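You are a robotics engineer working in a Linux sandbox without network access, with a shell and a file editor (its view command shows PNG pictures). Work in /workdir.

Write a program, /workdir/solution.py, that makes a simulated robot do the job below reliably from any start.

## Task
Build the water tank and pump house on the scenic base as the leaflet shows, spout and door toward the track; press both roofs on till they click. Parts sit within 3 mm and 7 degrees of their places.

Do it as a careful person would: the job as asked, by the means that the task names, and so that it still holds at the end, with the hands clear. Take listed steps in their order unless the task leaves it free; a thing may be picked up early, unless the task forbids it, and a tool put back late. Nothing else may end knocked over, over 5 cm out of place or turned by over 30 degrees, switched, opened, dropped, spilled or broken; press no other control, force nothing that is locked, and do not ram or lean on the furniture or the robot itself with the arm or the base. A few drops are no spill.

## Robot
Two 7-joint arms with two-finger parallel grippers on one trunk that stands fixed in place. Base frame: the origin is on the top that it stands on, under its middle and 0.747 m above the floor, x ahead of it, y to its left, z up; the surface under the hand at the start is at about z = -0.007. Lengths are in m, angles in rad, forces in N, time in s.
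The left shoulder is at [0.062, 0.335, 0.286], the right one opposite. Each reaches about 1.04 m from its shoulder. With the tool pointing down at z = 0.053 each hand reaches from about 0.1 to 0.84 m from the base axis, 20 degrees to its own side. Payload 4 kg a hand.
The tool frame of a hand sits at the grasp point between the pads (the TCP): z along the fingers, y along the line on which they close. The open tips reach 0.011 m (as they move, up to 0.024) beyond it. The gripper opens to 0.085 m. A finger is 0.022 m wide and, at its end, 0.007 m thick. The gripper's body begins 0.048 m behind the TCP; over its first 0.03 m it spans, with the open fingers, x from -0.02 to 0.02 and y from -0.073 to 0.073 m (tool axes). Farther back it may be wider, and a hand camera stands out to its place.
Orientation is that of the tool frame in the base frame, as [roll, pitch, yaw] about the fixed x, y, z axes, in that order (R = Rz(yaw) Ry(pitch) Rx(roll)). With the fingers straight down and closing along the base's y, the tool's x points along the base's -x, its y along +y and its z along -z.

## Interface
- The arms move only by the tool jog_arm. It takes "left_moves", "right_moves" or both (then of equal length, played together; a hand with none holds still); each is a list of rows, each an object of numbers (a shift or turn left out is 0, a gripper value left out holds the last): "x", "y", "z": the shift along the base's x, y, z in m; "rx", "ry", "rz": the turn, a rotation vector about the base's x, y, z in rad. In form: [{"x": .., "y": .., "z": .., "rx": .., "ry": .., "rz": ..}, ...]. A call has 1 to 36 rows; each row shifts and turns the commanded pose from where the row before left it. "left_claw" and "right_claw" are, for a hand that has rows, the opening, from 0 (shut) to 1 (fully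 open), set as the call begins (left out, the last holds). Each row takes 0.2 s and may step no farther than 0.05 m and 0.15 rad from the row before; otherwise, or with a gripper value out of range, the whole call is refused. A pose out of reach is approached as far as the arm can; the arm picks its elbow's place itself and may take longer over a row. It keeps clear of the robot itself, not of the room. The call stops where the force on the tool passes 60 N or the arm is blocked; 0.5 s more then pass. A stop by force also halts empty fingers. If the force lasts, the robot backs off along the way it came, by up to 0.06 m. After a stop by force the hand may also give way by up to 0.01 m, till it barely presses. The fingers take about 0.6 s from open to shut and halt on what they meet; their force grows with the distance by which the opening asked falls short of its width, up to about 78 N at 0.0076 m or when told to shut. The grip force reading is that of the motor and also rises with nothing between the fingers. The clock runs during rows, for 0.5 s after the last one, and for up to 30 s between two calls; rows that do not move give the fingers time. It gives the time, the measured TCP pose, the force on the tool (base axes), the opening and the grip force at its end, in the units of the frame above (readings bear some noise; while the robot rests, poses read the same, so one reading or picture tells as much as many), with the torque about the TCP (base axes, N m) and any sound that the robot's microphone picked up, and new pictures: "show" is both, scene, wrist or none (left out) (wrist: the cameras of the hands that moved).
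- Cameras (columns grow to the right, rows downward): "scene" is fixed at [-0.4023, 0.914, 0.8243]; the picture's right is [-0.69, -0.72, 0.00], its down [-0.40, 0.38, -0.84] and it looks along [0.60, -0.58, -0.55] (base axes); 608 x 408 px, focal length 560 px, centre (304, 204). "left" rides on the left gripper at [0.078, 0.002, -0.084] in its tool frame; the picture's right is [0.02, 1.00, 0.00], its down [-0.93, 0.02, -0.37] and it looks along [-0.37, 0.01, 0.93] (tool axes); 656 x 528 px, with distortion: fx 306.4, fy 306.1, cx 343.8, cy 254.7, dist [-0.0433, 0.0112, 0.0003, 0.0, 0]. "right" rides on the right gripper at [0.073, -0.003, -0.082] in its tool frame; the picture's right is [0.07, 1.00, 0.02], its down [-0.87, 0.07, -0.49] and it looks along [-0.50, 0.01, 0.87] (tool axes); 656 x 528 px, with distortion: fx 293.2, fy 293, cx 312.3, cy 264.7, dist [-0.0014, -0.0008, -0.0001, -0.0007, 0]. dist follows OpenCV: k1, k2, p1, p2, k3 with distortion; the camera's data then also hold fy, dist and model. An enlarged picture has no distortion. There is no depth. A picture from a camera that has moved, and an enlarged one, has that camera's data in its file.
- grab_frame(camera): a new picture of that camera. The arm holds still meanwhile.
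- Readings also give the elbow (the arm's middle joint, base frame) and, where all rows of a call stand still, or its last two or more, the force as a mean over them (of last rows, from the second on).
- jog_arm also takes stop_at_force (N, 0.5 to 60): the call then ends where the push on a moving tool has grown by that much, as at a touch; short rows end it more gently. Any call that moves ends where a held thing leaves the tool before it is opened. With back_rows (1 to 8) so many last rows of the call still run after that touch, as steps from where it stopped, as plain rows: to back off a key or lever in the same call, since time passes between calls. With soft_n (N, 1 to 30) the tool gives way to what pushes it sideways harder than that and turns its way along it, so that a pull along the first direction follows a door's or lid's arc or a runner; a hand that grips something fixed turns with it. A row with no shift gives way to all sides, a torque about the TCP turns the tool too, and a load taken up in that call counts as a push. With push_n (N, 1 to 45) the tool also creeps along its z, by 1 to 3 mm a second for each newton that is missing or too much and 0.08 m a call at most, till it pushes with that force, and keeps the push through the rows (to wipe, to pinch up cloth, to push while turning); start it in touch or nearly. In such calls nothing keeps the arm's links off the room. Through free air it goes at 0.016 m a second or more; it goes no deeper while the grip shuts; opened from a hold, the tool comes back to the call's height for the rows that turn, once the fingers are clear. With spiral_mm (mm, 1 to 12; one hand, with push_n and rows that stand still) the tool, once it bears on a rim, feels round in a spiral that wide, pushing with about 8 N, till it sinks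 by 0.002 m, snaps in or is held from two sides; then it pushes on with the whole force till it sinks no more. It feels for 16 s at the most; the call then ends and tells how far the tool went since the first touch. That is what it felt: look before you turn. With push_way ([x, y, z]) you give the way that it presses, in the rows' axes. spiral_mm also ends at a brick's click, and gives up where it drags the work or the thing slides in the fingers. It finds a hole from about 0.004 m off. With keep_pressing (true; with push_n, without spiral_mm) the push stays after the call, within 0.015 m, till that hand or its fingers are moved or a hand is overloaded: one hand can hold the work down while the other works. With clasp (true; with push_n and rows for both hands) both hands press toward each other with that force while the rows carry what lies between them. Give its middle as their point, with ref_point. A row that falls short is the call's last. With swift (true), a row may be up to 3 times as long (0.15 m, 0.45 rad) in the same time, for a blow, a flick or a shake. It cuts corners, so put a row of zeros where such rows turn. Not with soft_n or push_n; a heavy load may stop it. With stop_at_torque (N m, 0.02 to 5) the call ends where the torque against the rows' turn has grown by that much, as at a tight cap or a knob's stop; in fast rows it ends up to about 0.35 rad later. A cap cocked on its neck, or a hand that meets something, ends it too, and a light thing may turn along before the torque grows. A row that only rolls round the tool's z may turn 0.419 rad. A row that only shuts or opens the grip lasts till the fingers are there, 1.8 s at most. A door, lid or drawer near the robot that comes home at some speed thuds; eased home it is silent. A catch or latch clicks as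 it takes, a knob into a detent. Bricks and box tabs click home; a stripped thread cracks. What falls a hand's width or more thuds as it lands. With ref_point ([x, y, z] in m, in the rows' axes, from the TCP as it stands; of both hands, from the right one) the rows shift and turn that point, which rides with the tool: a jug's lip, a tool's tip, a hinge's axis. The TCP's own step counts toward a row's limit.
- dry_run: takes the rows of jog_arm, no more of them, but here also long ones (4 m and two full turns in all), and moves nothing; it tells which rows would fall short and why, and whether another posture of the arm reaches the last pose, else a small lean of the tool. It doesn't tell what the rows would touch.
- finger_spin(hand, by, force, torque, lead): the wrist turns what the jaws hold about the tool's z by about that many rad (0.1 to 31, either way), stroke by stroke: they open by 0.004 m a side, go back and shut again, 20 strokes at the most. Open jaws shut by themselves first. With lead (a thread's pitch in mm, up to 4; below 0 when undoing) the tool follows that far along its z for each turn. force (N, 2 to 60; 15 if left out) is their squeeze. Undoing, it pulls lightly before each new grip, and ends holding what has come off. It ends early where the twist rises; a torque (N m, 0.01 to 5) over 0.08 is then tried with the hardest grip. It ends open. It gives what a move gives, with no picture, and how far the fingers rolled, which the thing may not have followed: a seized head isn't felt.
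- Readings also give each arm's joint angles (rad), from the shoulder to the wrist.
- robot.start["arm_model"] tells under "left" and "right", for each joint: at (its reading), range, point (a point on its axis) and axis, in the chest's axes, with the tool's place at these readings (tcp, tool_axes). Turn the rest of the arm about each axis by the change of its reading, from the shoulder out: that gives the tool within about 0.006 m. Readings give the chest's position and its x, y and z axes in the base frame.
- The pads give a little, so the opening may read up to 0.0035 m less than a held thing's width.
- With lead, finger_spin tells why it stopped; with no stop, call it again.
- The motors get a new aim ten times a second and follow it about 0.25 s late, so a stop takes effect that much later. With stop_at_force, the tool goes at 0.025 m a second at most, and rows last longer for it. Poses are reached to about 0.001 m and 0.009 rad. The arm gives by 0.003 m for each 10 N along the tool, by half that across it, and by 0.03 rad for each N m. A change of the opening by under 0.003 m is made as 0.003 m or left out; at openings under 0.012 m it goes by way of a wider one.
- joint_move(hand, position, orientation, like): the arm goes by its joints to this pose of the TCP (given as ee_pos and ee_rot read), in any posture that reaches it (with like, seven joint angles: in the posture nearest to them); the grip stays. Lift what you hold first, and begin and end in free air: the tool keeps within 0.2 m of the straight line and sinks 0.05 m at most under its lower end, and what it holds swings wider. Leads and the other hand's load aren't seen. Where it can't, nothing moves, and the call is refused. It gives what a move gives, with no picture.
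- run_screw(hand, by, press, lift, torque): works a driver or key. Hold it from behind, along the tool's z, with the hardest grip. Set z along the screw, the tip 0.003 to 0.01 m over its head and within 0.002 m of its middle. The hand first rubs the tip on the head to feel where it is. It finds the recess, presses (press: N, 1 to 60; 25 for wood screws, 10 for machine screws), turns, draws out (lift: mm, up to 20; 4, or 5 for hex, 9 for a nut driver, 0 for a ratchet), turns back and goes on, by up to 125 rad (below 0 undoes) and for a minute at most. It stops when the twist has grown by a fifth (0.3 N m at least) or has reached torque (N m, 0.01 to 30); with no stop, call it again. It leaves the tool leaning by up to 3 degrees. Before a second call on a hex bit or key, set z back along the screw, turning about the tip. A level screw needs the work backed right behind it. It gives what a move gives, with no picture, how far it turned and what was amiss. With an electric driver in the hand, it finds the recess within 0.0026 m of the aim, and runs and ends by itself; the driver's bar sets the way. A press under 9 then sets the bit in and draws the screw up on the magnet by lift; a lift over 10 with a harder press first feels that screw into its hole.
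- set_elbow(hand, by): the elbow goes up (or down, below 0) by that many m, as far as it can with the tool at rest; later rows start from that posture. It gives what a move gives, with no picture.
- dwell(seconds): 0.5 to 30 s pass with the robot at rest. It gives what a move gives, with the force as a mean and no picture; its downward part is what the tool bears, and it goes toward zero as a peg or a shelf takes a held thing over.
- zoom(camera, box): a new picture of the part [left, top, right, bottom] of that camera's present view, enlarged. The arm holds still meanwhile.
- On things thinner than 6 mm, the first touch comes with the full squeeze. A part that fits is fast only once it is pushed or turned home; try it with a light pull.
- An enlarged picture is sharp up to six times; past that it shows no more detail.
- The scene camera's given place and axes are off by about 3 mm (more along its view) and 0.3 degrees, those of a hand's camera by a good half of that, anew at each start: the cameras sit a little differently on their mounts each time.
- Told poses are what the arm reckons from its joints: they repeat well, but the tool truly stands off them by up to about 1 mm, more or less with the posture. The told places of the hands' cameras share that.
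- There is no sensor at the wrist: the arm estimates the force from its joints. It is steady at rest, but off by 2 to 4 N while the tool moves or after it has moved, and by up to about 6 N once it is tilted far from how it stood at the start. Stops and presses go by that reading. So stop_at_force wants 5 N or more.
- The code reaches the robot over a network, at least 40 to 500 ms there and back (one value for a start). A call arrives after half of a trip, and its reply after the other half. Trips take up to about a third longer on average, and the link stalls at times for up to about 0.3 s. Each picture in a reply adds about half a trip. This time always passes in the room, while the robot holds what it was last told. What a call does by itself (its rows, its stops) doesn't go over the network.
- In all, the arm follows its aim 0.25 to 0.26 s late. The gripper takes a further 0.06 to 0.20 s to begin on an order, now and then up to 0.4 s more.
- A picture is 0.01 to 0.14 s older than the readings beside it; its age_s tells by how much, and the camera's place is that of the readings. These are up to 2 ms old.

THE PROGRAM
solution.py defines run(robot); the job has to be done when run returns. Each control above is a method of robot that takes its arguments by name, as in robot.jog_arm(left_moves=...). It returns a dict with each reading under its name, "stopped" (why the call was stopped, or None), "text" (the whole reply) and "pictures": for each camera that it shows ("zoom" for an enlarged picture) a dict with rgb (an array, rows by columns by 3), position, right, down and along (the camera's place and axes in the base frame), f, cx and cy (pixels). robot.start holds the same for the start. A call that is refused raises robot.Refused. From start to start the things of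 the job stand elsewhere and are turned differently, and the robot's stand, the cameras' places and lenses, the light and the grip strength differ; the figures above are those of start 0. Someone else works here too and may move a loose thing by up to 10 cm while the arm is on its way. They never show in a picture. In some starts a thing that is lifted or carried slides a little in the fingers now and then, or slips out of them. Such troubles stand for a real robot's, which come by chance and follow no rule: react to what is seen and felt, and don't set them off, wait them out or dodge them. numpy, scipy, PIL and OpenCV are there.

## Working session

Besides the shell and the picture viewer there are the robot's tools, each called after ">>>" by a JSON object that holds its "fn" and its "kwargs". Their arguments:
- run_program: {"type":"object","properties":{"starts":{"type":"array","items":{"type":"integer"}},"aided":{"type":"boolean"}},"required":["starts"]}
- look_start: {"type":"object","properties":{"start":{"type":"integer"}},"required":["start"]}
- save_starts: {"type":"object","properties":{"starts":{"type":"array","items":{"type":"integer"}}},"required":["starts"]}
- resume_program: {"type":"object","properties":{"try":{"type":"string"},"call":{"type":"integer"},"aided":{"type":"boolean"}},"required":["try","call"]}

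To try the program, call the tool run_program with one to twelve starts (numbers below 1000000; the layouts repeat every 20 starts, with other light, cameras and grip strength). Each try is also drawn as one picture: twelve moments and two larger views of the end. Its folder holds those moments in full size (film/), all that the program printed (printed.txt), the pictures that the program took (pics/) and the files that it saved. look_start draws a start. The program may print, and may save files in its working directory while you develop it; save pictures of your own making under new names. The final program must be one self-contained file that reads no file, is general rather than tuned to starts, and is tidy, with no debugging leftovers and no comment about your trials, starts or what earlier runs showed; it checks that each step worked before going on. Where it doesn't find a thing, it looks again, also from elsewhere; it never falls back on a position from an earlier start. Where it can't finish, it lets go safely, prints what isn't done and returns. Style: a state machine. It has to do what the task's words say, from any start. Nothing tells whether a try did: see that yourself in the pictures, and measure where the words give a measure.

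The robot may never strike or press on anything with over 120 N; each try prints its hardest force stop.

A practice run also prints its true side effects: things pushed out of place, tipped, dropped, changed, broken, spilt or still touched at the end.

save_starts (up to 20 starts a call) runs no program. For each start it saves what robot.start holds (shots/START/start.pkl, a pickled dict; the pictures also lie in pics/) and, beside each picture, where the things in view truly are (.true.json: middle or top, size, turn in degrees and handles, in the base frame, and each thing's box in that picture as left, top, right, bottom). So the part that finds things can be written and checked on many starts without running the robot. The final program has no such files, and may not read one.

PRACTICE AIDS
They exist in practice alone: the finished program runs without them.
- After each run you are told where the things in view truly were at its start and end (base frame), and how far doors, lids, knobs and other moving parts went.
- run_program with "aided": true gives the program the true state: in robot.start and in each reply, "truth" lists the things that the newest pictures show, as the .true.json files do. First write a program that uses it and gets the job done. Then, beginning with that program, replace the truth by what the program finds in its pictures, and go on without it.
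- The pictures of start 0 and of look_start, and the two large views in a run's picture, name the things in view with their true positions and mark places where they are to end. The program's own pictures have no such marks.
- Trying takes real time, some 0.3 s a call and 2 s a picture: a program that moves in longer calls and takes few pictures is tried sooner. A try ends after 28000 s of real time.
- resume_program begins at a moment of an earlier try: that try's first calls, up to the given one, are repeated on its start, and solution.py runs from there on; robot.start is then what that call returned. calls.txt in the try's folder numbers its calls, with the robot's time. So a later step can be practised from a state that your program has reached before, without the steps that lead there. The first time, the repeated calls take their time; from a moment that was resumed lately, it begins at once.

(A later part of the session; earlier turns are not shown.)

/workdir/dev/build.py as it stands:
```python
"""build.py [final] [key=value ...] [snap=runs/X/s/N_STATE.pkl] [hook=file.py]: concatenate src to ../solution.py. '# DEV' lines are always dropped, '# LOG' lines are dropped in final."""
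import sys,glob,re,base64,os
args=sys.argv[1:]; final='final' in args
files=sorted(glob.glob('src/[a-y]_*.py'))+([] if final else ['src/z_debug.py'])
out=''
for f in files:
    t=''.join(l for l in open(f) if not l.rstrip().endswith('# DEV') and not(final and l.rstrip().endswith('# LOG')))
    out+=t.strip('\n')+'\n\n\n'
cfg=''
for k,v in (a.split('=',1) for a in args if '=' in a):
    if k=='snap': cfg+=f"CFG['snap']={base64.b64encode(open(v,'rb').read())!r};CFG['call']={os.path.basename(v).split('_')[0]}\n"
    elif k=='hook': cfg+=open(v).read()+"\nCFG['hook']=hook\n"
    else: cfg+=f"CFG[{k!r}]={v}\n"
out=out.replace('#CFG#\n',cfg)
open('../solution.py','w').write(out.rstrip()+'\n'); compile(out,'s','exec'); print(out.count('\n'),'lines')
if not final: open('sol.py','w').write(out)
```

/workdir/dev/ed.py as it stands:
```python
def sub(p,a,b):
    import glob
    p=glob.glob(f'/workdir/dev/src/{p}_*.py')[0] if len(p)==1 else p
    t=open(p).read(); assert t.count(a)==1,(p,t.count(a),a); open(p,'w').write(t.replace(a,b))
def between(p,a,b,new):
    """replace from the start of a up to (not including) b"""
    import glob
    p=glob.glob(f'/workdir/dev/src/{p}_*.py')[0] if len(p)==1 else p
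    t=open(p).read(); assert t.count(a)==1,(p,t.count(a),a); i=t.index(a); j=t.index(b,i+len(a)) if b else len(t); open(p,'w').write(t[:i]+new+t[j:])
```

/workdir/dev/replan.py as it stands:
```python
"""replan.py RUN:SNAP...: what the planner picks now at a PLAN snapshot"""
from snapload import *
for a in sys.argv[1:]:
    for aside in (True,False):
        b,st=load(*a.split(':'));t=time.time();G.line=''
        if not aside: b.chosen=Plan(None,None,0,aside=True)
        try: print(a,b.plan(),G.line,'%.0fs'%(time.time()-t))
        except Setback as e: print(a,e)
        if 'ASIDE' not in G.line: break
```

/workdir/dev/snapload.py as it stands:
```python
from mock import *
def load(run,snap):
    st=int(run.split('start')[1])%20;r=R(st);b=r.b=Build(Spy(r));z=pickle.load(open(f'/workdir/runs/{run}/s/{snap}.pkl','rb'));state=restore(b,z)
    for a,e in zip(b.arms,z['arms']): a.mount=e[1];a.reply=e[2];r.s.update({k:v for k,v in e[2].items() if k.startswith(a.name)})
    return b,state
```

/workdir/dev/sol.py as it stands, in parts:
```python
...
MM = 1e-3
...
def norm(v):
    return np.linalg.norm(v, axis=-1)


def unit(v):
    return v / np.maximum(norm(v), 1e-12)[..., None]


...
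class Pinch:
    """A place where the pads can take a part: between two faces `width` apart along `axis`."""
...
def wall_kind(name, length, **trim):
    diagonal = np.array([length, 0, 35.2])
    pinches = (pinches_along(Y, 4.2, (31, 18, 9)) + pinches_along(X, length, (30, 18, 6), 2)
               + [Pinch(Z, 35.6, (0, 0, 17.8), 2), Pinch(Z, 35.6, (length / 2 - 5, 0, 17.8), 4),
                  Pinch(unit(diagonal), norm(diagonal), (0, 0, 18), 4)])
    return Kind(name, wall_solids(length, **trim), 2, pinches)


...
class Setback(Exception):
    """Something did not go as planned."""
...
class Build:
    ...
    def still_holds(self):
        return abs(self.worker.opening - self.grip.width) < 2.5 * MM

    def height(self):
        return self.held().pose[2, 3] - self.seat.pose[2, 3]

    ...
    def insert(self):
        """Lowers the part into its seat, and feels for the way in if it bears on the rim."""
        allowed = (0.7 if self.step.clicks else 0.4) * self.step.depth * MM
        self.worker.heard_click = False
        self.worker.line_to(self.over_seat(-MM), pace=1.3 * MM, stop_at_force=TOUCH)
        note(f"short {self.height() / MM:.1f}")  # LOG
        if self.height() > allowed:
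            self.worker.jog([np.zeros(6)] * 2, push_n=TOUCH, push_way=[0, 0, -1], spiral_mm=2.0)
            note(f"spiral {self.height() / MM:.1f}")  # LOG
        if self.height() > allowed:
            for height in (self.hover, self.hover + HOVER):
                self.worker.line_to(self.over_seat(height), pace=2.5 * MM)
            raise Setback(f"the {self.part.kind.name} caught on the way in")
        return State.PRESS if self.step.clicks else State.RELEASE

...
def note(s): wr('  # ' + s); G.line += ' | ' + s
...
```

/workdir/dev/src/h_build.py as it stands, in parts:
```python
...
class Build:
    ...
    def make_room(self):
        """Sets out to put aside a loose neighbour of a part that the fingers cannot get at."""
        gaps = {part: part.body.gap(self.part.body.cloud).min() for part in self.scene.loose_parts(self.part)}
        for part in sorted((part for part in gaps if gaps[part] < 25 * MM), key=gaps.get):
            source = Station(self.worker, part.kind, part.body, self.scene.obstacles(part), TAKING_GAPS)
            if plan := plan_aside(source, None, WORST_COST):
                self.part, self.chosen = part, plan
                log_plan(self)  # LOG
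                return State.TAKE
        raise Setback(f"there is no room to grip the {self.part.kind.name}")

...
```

```bash
cd /workdir/runs; head -44 029_start1008/log.txt | cut -c1-150
```

```text
PLAN call 621 t=0 real=3 end wall
  # r c19.5 w48+12 z13 o7 t90 HANDOVER
TAKE call 621 t=0 real=32 end wall
    622 joi r   -> [ 309.7 -321.2   68.7] F[ 0.  -0.8  1.1] w84.8 g0   
  m1 sight end wall g1 p1+1 q=0.70 0.70 0.70 0.50 moved [-0.5 -0.2  0. ] [ 0.1  0.4 -0.1] err [-0.7  0.5 -0.1] yaw -0.0 tilt 89/90
    625 jog r  right_claw=0.70 -> [ 309.7 -321.2   68.6] F[-0.5 -0.5  0.9] w60.1 g0   
    626 jog r [ -0.1  -0.3 -25.1] stop_at_force=12.00 -> [ 309.6 -321.3   43.2] F[-0.8 -0.8  1. ] w60.1 g0   
    627 jog r [ -0.2  -0.1 -19.7] stop_at_force=8.00 -> [ 309.3 -321.5   23.3] F[-0.2 -0.1  0.7] w60.1 g0   
    628 jog r  right_claw=0.50 -> [ 310.  -321.5   24.6] F[-0.9 -0.1  6.4] w46.8 g36   
    630 jog r [ 0.  0. 40.] stop_at_force=12.00 -> [ 309.9 -321.4   63.3] F[-0.2 -0.2 -0.2] w46.8 g35   
HAND_OVER call 630 t=1248 real=61 end wall
    631 joi r   -> [ 375.6 -112.7  182.3] F[-0.6 -1.5 -0.8] w42.1 g0 heard: thud (right hand): the held thing left the tool; the commanded pose is now
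RECOVER call 631 t=1251 real=65 end wall
    633 jog r [ 0.   0.  31.6]  -> [ 376.2 -113.2  214.1] F[-1.2 -0.6 -0.5] w42.1 g0   
SURVEY call 633 t=1254 real=67 end wall
    634 joi r   -> [ 360.2 -360.1  280. ] F[-0.9  0.7 -0.1] w42.1 g0   
    635 joi l   -> [367.1  83.4 311.1] F[ 0.6  1.2 -0.3] w85.3 g0   
    641 joi l   -> [418.  -26.  311.4] F[0.3 0.7 1.5] w85.3 g0   
    647 joi l   -> [286.   80.8 311.9] F[ 1.6 -2.  -0.4] w85.3 g0   
  m2 sight end wall g30000 p2+12 q=0.53 0.49 0.47  err [ 4.1 -6.7 17. ] yaw -0.0 tilt 15/90
  m3 sight end wall g42 p2+12 q=0.49 0.48 0.48  err [ 4.5 -8.9 14.2] yaw 0.0 tilt 23/90
  m4 sight end wall g30000 p2+12 q=0.81  err [ 0.2  0.5 -1.2] yaw 0.1 tilt 90/90
  m5 sight end wall g42 p2+12 q=0.73 0.73  err [ 0.2  0.5 -1.2] yaw 0.1 tilt 90/90
  m6 sight end wall g30000 p2+12 q=0.47 0.45 0.36  err [-143.1   90.8   33.6] yaw 78.5 tilt 6/90
  m7 sight end wall g42 p2+12 q=0.40 0.40 0.37  err [-147.3   87.9   35.5] yaw 79.7 tilt 11/90
  m8 sight end wall g30000 p2+12 q=0.50 0.49 0.49  err [-77.3 -77.8 -14.4] yaw -0.0 tilt 89/0
  m9 sight end wall g42 p2+12 q=0.47 0.46 0.46  err [-78.2 -78.  -18.6] yaw 2.0 tilt 91/0
  m10 sight end wall g4 p2+12 q=0.48 0.47 0.42  err [  1.4 -49.7  13.4] yaw -0.8 tilt 2/0
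  identify end wall [('e', 0.76), ('e', 0.74)]
CHOOSE call 652 t=1279 real=120 end wall
INSPECT call 652 t=1279 real=120 end wall
    653 joi l   -> [445.8 118.1 190.4] F[-0.5  0.2  0.2] w85.3 g0   
    656 joi l   -> [454.2  68.5 165. ] F[0.2 0.2 0.5] w85.3 g0   
    657 jog l [  0.5   0.1 -14.9] stop_at_force=12.00 -> [454.9  68.7 150.1] F[ 0.6 -0.4  1.1] w85.3 g0   
  m11 sight end wall g36 p14+2 q=0.85  err [-0.1 -0.1 -1.1] yaw 0.2 tilt 90/90
  identify end wall [('e', 0.87), ('e', 0.87)]
PLAN call 660 t=1330 real=152 end wall
  # l c25.6 w36+12 z18 o17 t90 ASIDE
TAKE call 660 t=1330 real=225 end wall
    661 jog l  left_claw=0.56 -> [455.   68.6 150.4] F[ 0.6 -0.4  1. ] w47.3 g0   
    662 joi l   -> [448.5  65.2 136.7] F[-0.3  0.2 -0.6] w47.3 g0   
    663 jog l [ -0.   -0.1 -74.4] stop_at_force=12.00 -> [447.9  65.1  62.7] F[0.9 0.8 1.1] w47.3 g0   
  m12 sight end wall g1 p17+1 q=0.83 0.83 0.83 0.47 moved [-0.2  0.1  1.2] [0.2 0.2 0.1] err [-0.2 -0.   0.2] yaw 0.2 tilt 90/90
    666 jog l  left_claw=0.56 -> [448.2  65.3  63.3] F[0.9 0.7 1.2] w47.3 g0   
```

```bash
cd /workdir/runs; sed -n '45,$p' 029_start1008/log.txt | awk '/^INSPECT/{f=1} /^PLAN/{f=0} !f' | cut -c1-150 | head -32; cd ../dev; ./py rv.py 029_start1008 p14 p17 p20 p25
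```

```text
    667 jog l [  6.6   1.2 -23.9] stop_at_force=12.00 -> [454.8  66.5  38.7] F[0.5 0.9 2.3] w47.3 g0   
    668 jog l [  5.1   1.2 -18.6] stop_at_force=8.00 -> [459.3  64.4  24.5] F[-4.7  0.2  7.8] w47.6 g2   
    669 jog l  left_claw=0.56 -> [459.4  64.4  24.3] F[-4.4 -0.2  8. ] w47.6 g2   
    670 jog l [-11.9  -2.3  43.4]  -> [447.9  64.8  63.7] F[ 1.  -0.9 -1.2] w47.3 g0   
RECOVER call 670 t=1387 real=257 end wall
    672 jog l [  0.    0.  139.3]  -> [447.4  64.9 202.8] F[ 0.8 -0.5  0.2] w47.3 g0   
CHOOSE call 672 t=1392 real=260 end wall
PLAN call 681 t=1412 real=275 end wall
  # l c28.2 w36+12 z18 o17 t90 ASIDE
TAKE call 681 t=1412 real=343 end wall
    682 jog l  left_claw=0.56 -> [456.6  68.4 151.5] F[-0.8  0.5  0.1] w47.3 g0   
    683 joi l   -> [448.7  65.  137.7] F[0.2 0.8 0.2] w47.3 g0   
    684 jog l [ -0.2  -0.1 -75.3] stop_at_force=12.00 -> [448.4  65.3  62.2] F[-0.3  0.7  0.6] w47.3 g0   
  m14 sight end wall g1 p21+1 q=0.84 0.84 0.84 0.84 moved [-0.   0.   1.1] [0.1 0.1 0.1] err [-0.2 -0.   0.2] yaw 0.2 tilt 90/90
    687 jog l  left_claw=0.56 -> [448.5  65.1  62.2] F[-0.3  0.5  0.3] w47.3 g0   
    688 jog l [  6.4   1.2 -22.8] stop_at_force=12.00 -> [454.6  66.1  39. ] F[ 0.4 -0.2 -0.2] w47.3 g0   
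    689 jog l [  5.3   1.5 -18.9] stop_at_force=8.00 -> [458.5  67.1  25.4] F[-1.8  1.6  1.7] w47.3 g0  in row 8 (left hand): the force on the tool ch
    690 jog l  left_claw=0.56 -> [459.   66.7  25.7] F[-0.5  0.9 -0.3] w47.3 g0   
    691 jog l [-11.4  -2.6  43.5]  -> [447.8  64.5  68.7] F[ 1.   0.7 -0.5] w47.3 g0   
RECOVER call 691 t=1469 real=375 end wall
    693 jog l [  0.    0.  133.8]  -> [447.4  64.6 203.5] F[ 1.6  0.9 -0.5] w47.3 g0   
CHOOSE call 693 t=1474 real=378 end wall
PLAN call 701 t=1486 real=389 end wall
  # l c31.3 w36+12 z18 o17 t90 ASIDE
TAKE call 701 t=1486 real=459 end wall
    702 jog l  left_claw=0.56 -> [467.   91.9 244. ] F[-0.8  0.   0.5] w47.3 g0   
    703 joi l   -> [448.9  65.   92.2] F[ 1.9 -1.5  1. ] w47.3 g0   
    704 jog l [  0.    0.1 -29.3] stop_at_force=12.00 -> [448.7  65.1  63.6] F[ 0.2 -0.9  0.4] w47.3 g0   
  m17 sight end wall g1 p25+1 q=0.86 0.86 moved [-0.3 -0.4  0.7] [ 0.1 -0.   0. ] err [-0.4 -0.   0.2] yaw 0.2 tilt 90/90
    707 jog l  left_claw=0.56 -> [448.8  65.2  63.9] F[ 0.3 -0.8  0.4] w47.3 g0   
    708 jog l [  6.    1.  -24.5] stop_at_force=12.00 -> [454.5  66.6  38.9] F[ 0.1 -0.4  0.1] w47.3 g0   
    709 jog l [  5.3   0.9 -18.8] stop_at_force=8.00 -> [458.9  65.9  24.7] F[0.4 1.2 1.6] w47.3 g0  in row 8 (left hand): the force on the tool chang
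```

View /tmp/o.png

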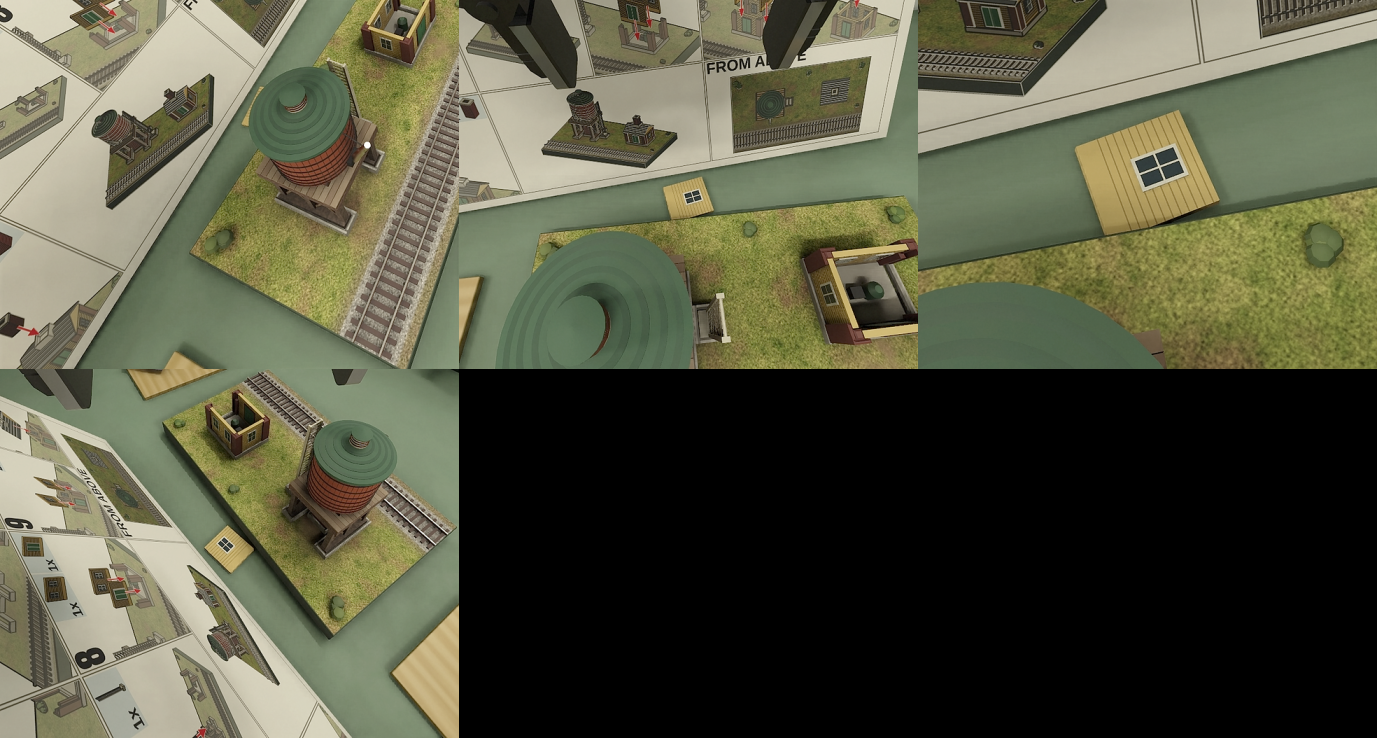

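```bash
cd /workdir/dev; cat > /tmp/e7.py <<'EOF'
from ed import *
sub('b','''    diagonal = np.array([length, 0, 35.2])
''','')
sub('b','''(length / 2 - 5, 0, 17.8), 4),
                  Pinch(unit(diagonal), norm(diagonal), (0, 0, 18), 4)])
''','''(length / 2 - 5, 0, 17.8), 4)])
''')
EOF
./py /tmp/e7.py; python build.py limit=6000; ./py replan.py 026_start1008:617_PLAN;  for j in 125 40 67; do ./py fallen.py $j 1000 150; done; python build.py limit=6000 verbose=1 stop=11 setbacks=4 snap=../runs/026_start1008/s/617_PLAN.pkl
```

```text
2334 lines
026_start1008:617_PLAN State.MAKE_ROOM  25s
two-window wall 125:57°=27 17s
end wall 40:57°=14 7s
end wall 67:90°=14 5s
2338 lines
```

>>> {"fn": "resume_program", "kwargs": {"try": "026_start1008", "call": 617, "aided": true}}

```text
start 1008: the program ran to its end; ended at 1326 s after 44 calls; force stops 0; side effects: none; picture: runs/030_start1008/film.png
truly, at the start (base frame, m): scenic base middle [0.35, 0.032, 0.025], turned -87.0 degrees; red pipe casing middle [0.216, 0.331, 0.028], turned 36.0 degrees; timber frame middle [0.253, 0.414, 0.029], turned 93.0 degrees; timber frame middle [0.238, 0.376, 0.029], turned 94.0 degrees; tank platform middle [0.331, 0.41, 0.009], turned 165.0 degrees; water tank middle [0.339, 0.32, 0.027], turned -64.0 degrees; white model ladder middle [0.263, 0.249, 0.052], turned -87.0 degrees; door wall middle [0.295, -0.222, 0.02], turned 156.0 degrees; two-window wall middle [0.349, -0.217, 0.02], turned 90.0 degrees; end wall middle [0.301, -0.304, 0.02], turned -127.0 degrees; end wall middle [0.312, -0.318, 0.02], turned 48.0 degrees; brick chimney middle [0.366, -0.311, 0.014], turned -21.0 degrees; round green roof middle [0.35, 0.254, 0.018], turned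 97.0 degrees; grey gabled roof middle [0.401, -0.233, 0.016], turned -47.0 degrees; water stop leaflet middle [0.566, 0.096, 0.129], turned -82.0 degrees; water tank parts board middle [0.303, 0.329, 0.004], turned -87.0 degrees
truly, at the end (base frame, m): scenic base middle [0.35, 0.032, 0.025], turned -87.0 degrees; red pipe casing middle [0.361, 0.094, 0.042], turned 3.0 degrees; timber frame middle [0.362, 0.072, 0.042], turned -87.0 degrees; timber frame middle [0.36, 0.116, 0.042], turned -86.0 degrees; tank platform middle [0.361, 0.094, 0.069], turned 94.0 degrees; water tank middle [0.352, 0.093, 0.095], turned -85.0 degrees; white model ladder middle [0.363, 0.056, 0.066], turned -87.0 degrees; door wall middle [0.356, -0.04, 0.034], turned -87.0 degrees; two-window wall middle [0.393, -0.037, 0.034], turned 93.0 degrees; end wall middle [0.373, -0.014, 0.034], turned -177.0 degrees; end wall middle [0.31, -0.314, 0.005], turned 48.0 degrees; round green roof middle [0.361, 0.094, 0.128], turned 71.0 degrees; grey gabled roof middle [0.401, -0.233, 0.016], turned -47.0 degrees; pump house parts board middle [0.347, -0.262, 0.008], turned -94.0 degrees; water tank parts board middle [0.302, 0.329, 0.004], turned -86.0 degrees; water stop leaflet middle [0.566, 0.096, 0.129], turned -82.0 degrees
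make_room: there is no room to grip the end wall
take: there is no clear way
make_room: there is no room to grip the end wall
debug stop  | r c10.0 w13+12 z11 o0 t0 ASIDE | l c28.8 w32+5 z38 o5 t90 HANDOVER
real 177 s, cpu 91 s, 10 pictures, 175 MB
```

```bash
cd /workdir/dev; sed -i 's/gaps\[part\] < 25 \* MM/gaps[part] < 20 * MM/' src/h_build.py; python build.py limit=6000 verbose=1 stop=11 setbacks=4 snap=../runs/026_start1008/s/573_PLAN.pkl
```

```text
2338 lines
```

>>> {"fn": "resume_program", "kwargs": {"try": "026_start1008", "call": 573, "aided": true}}

```text
start 1008: the program ran to its end; ended at 1299 s after 95 calls; force stops 0; side effects: none; picture: runs/031_start1008/film.png
truly, at the start (base frame, m): scenic base middle [0.35, 0.032, 0.025], turned -87.0 degrees; red pipe casing middle [0.216, 0.331, 0.028], turned 36.0 degrees; timber frame middle [0.253, 0.414, 0.029], turned 93.0 degrees; timber frame middle [0.238, 0.376, 0.029], turned 94.0 degrees; tank platform middle [0.331, 0.41, 0.009], turned 165.0 degrees; water tank middle [0.339, 0.32, 0.027], turned -64.0 degrees; white model ladder middle [0.263, 0.249, 0.052], turned -87.0 degrees; door wall middle [0.295, -0.222, 0.02], turned 156.0 degrees; two-window wall middle [0.349, -0.217, 0.02], turned 90.0 degrees; end wall middle [0.301, -0.304, 0.02], turned -127.0 degrees; end wall middle [0.312, -0.318, 0.02], turned 48.0 degrees; brick chimney middle [0.366, -0.311, 0.014], turned -21.0 degrees; round green roof middle [0.35, 0.254, 0.018], turned 97.0 degrees; grey gabled roof middle [0.401, -0.233, 0.016], turned -47.0 degrees; water stop leaflet middle [0.566, 0.096, 0.129], turned -82.0 degrees; water tank parts board middle [0.303, 0.329, 0.004], turned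 -87.0 degrees
truly, at the end (base frame, m): scenic base middle [0.35, 0.032, 0.025], turned -87.0 degrees; red pipe casing middle [0.361, 0.094, 0.042], turned 3.0 degrees; timber frame middle [0.362, 0.072, 0.042], turned -87.0 degrees; timber frame middle [0.36, 0.116, 0.042], turned -86.0 degrees; tank platform middle [0.361, 0.094, 0.069], turned 94.0 degrees; water tank middle [0.352, 0.093, 0.095], turned -85.0 degrees; white model ladder middle [0.363, 0.056, 0.066], turned -87.0 degrees; door wall middle [0.356, -0.04, 0.034], turned -87.0 degrees; two-window wall middle [0.393, -0.037, 0.034], turned 93.0 degrees; end wall middle [0.376, -0.063, 0.034], turned -177.0 degrees; end wall middle [0.374, -0.014, 0.034], turned 4.0 degrees; brick chimney middle [0.366, -0.311, 0.014], turned -21.0 degrees; round green roof middle [0.361, 0.094, 0.128], turned 71.0 degrees; grey gabled roof middle [0.401, -0.233, 0.016], turned -47.0 degrees; pump house parts board middle [0.347, -0.262, 0.008], turned -94.0 degrees; water stop leaflet middle [0.566, 0.096, 0.129], turned -82.0 degrees
end wall | r c12.2 w32+12 z23 o0 t0 ASIDE | r c1.5 w4+12 z24 o0 t0 | miss 1.3 | short 0.1 | check q0.76 [0.4 0.6 0.1] 0.9
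end wall | r c1.5 w4+12 z24 o0 t0 | miss 2.5 | miss 0.5 | short 0.1 | check q0.77 [-0.1  0.1 -0.1] 0.4
debug stop 
real 219 s, cpu 52 s, 23 pictures, 176 MB
```

```bash
cd /workdir/runs; awk '/^PLAN.*platform/{f=1} /^INSPECT|^CARRY/{f=0} f' 026_start1007/log.txt | cut -c1-150 | head -40; echo; awk '/^ALIGN.*gabled/{f=1} /^CARRY|^PRESS/{f=0} f' 026_start1003/log.txt | cut -c1-150 | head -20
```

```text
PLAN call 207 t=458 real=1042 tank platform
  # l c4.0 w58+12 z5 o0 t0
TAKE call 207 t=458 real=1048 tank platform
    208 joi l   -> [457.8 382.9  71.7] F[1.  1.5 0.2] w85.1 g0   
  m79 sight tank platform g1 p76+1 q=0.68 0.68 0.68 0.49 moved [-0.   0.1  0.2] [-0.7  0.1 -0. ] err [-0.9  1.   1.2] yaw -0.3 tilt 0/0
    211 jog l  left_claw=0.83 -> [457.7 382.9  71.6] F[0.9 1.5 0.2] w71.1 g0   
    212 jog l [ -0.5   1.1 -24.8] stop_at_force=12.00 -> [456.2 384.   46.8] F[-1.1  1.4 -1.1] w71.1 g0   
    213 jog l [  0.9  -0.  -20. ] stop_at_force=8.00 -> [457.6 384.3  27.2] F[0.  1.8 1.3] w71.1 g0   
    214 jog l  left_claw=0.63 -> [458.3 384.4  28.8] F[0.1 1.1 2.1] w54.3 g1   
    216 jog l  left_claw=0.83 -> [457.5 384.1  26.8] F[-0.8  1.6 -0.5] w71.1 g0   
    217 jog l [ 0.3  0.1 45. ]  -> [457.5 384.2  72.5] F[-1.1  1.6 -0.4] w71.1 g0   
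RECOVER call 217 t=485 real=1066 tank platform
    219 jog l [  0.    0.  124.2]  -> [457.2 384.4 197.1] F[-0.4  0.6 -1. ] w71.1 g0   
CHOOSE call 219 t=490 real=1069 tank platform
PLAN call 227 t=499 real=1080 tank platform
  # l c3.7 w58+12 z5 o0 t0
TAKE call 227 t=499 real=1085 tank platform
    228 joi l   -> [455.7 385.   70.8] F[-0.5  1.4 -1.7] w85.1 g0   
  m84 sight tank platform g1 p80+1 q=0.59 0.59 0.59 0.59 moved [-0.2 -0.3  1.1] [ 1.4 -0.4 -0. ] err [-1.1  0.1  1.1] yaw -0.1 tilt 0/0
    231 jog l  left_claw=0.83 -> [455.7 385.   70.8] F[-0.5  1.3 -1.6] w71.1 g0   
    232 jog l [ -0.7  -2.  -24.1] stop_at_force=12.00 -> [454.9 383.2  46.3] F[-0.8  0.9 -0.1] w71.1 g0   
    233 jog l [  0.1  -0.2 -19.6] stop_at_force=8.00 -> [455.3 383.   26.7] F[ 0.   1.7 -0.9] w71.1 g0   
    234 jog l  left_claw=0.63 -> [455.9 383.   28.9] F[-1.8  1.8  3.8] w53.6 g1   
    236 jog l  left_claw=0.83 -> [455.1 382.5  26.8] F[-1.9  1.   0. ] w70.3 g0   
    237 jog l [ 0.1  0.1 45. ]  -> [455.4 383.3  72.2] F[-1.   1.6  0.2] w70.3 g0   
RECOVER call 237 t=526 real=1100 tank platform
    239 jog l [  0.    0.  124.7]  -> [455.7 382.9 197.8] F[-0.2  1.6  0.3] w70.3 g0   
CHOOSE call 239 t=531 real=1103 tank platform
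PLAN call 247 t=544 real=1116 tank platform
  # l c4.9 w58+5 z2 o0 t0
TAKE call 247 t=544 real=1124 tank platform
    248 joi l   -> [461.9 382.3  67.6] F[-0.6  2.   0.7] w85.1 g0   
  m88 sight tank platform g1 p84+1 q=0.72 0.72 0.55 0.44 moved [-0.3  0.   0.2] [-0.6 -0.1 -0.1] err [-0.5  1.4  1.1] yaw 0.1 tilt 0/0
    251 jog l  left_claw=0.75 -> [461.8 382.4  67.6] F[-0.7  2.1  0.9] w63.1 g0   
    252 jog l [ -1.1   1.  -24.7] stop_at_force=12.00 -> [459.8 384.   42.7] F[-0.8  1.1  0.1] w63.1 g0   
    253 jog l [  0.8  -0.6 -19.8] stop_at_force=8.00 -> [460.5 383.5  23.2] F[-0.8  1.4 -0.6] w63.1 g0   
    254 jog l  left_claw=0.63 -> [460.4 383.4  23.4] F[-0.5  1.3 -0.5] w59.3 g50   
    256 jog l [ 0.  0. 40.] stop_at_force=12.00 -> [460.7 382.8  63.1] F[-0.2  1.5 -1. ] w59.3 g49   

ALIGN call 636 t=1351 real=2030 gabled roof
    637 jog r [-2.2  2.2 -0. ] stop_at_force=12.00 -> [421.8 -38.9 207.2] F[ 0.6 -0.9  0.2] w16.7 g35   
    638 jog r [  -0.    -0.2 -108.5] stop_at_force=12.00 -> [421.5 -38.7  98.9] F[-0.2  1.  -0.5] w16.7 g36   
  m215 register house footings g1 p203+1 q=0.58 moved [ 1.  -2.7  1. ] [-0. -0.  0.] 
  m216 register house footings g1 p204+1 q=0.53 moved [ 0.1 -0.6 -0.1] [ 0.  0. -0.] 
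  m217 sight gabled roof g1 p203+2 q=0.80 0.80 0.80 moved [-0.5 -0.1  0. ] [ 0.1 -0.1  0.1] err [-0.7 -0.6  0.8] yaw 0.3 tilt 0/0
  # miss 3.7
    642 jog r [ 1.7 -3.   0.6] stop_at_force=12.00 -> [423.6 -42.4  99.9] F[-1.6 -0.4  0.2] w16.7 g36   
  m218 register house footings g1 p205+1 q=0.59 moved [0.1 0.2 0.4] [-0.  0. -0.] 
  m219 register house footings g1 p206+1 q=0.54 moved [-1.   2.2 -1. ] [ 0.  0. -0.] 
  m220 sight gabled roof g1 p205+2 q=0.79 0.79 0.79 moved [0.  0.1 0.2] [0.1 0.1 0. ] err [ 0.2 -0.1  0.7] yaw 0.3 tilt 0/0
  # miss 0.7
    646 jog r [-0.2  0.8  0.1] stop_at_force=12.00 -> [422.4 -40.6  99.6] F[-0.3  0.2  1. ] w16.7 g36   
INSERT call 646 t=1370 real=2060 gabled roof
    647 jog r [ 0.9 -0.8 -9.7] stop_at_force=8.00 -> [423.7 -40.9  98.3] F[-1.6 -0.9 -0.1] w10.3 g0  in row 4 (right hand): the held thing left the to
  # short 7.4
    648 jog r  push_n=8.00 spiral_mm=2.00 -> [424.8 -39.9  98.1] F[-0.8 -1.7  7.1] w13.3 g0   {'the right tool went since the first touch': [0.0008, 0
  # spiral 7.2
    649 jog r [-1.5 -1.5  1.8]  -> [422.6 -41.3  98.1] F[ 0.1 -0.1  3.2] w10.3 g0   
    650 jog r [ 0.7 -0.1  5.8]  -> [421.6 -42.2 101.2] F[ 1.1 -0.4  1.4] w13.3 g0   
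```

```bash
cd /workdir/dev; cat > /tmp/e8.py <<'EOF'
from ed import *
sub('h','''        note(f"short {self.height() / MM:.1f}")  # LOG
''','''        note(f"short {self.height() / MM:.1f}")  # LOG
        if not self.still_holds():
            raise Setback(f"the {self.part.kind.name} slipped out of the fingers")
''')
EOF
./py /tmp/e8.py; python build.py limit=6000; (timeout 570 ./py mock.py 0 1 2 3 4 5 6 7 8 9 > /tmp/m0.txt 2>&1 & timeout 570 ./py mock.py 10 11 12 13 14 15 16 17 18 19 > /tmp/m1.txt 2>&1; wait); cat /tmp/m0.txt /tmp/m1.txt | cut -c1-220
```

```text
2336 lines
0 33s 16 OK []
1 23s 16 OK []
2 31s 16 OK []
3 25s 16 OK []
4 74s 16 1x viewpoint: there is no clear way; OK ['l c5.7 w5+12 z45 o29 t30', 'l c5.1 w4+12 z24 o0 t0', 'r c8.1 w4+12 z31 o6 t30', 'r c6.2 w4+12 z27 o1 t15']
5 54s 16 OK ['l c6.7 w4+12 z24 o0 t0', 'r c8.3 w4+12 z31 o6 t30']
6 17s 16 OK []
7 40s 16 OK ['r c5.7 w4+12 z24 o2 t15', 'r c5.7 w4+12 z24 o2 t15']
8 108s 16 1x viewpoint: there is no clear way; OK ['r c12.2 w32+12 z23 o0 t0 ASIDE']
9 63s 16 2x jog to no posture [262.3 324.4  56.1]; OK ['r c7.7 w4+12 z24 o2 t15', 'r c7.7 w4+12 z24 o2 t15']
10 88s 16 OK ['r c10.5 w4+5 z31 o6 t30', 'r c9.7 w4+12 z31 o6 t30']
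11 47s 16 OK ['r c5.7 w4+12 z27 o1 t15']
12 62s 16 OK ['r c8.7 w4+12 z31 o6 t30', 'r c8.7 w4+12 z31 o6 t30']
13 53s 16 OK ['r c7.7 w4+12 z24 o2 t15', 'r c7.6 w4+12 z24 o2 t15']
14 67s 16 OK ['l c7.2 w4+12 z24 o0 t0', 'r c9.5 w4+12 z31 o6 t30']
15 114s 16 OK ['r c9.4 w4+12 z31 o6 t30', 'r c13.6 w32+12 z24 o4 t30 ASIDE']
16 73s 16 2x viewpoint: there is no clear way; OK ['r c9.7 w4+12 z31 o6 t30', 'r c9.7 w4+12 z31 o6 t30']
```

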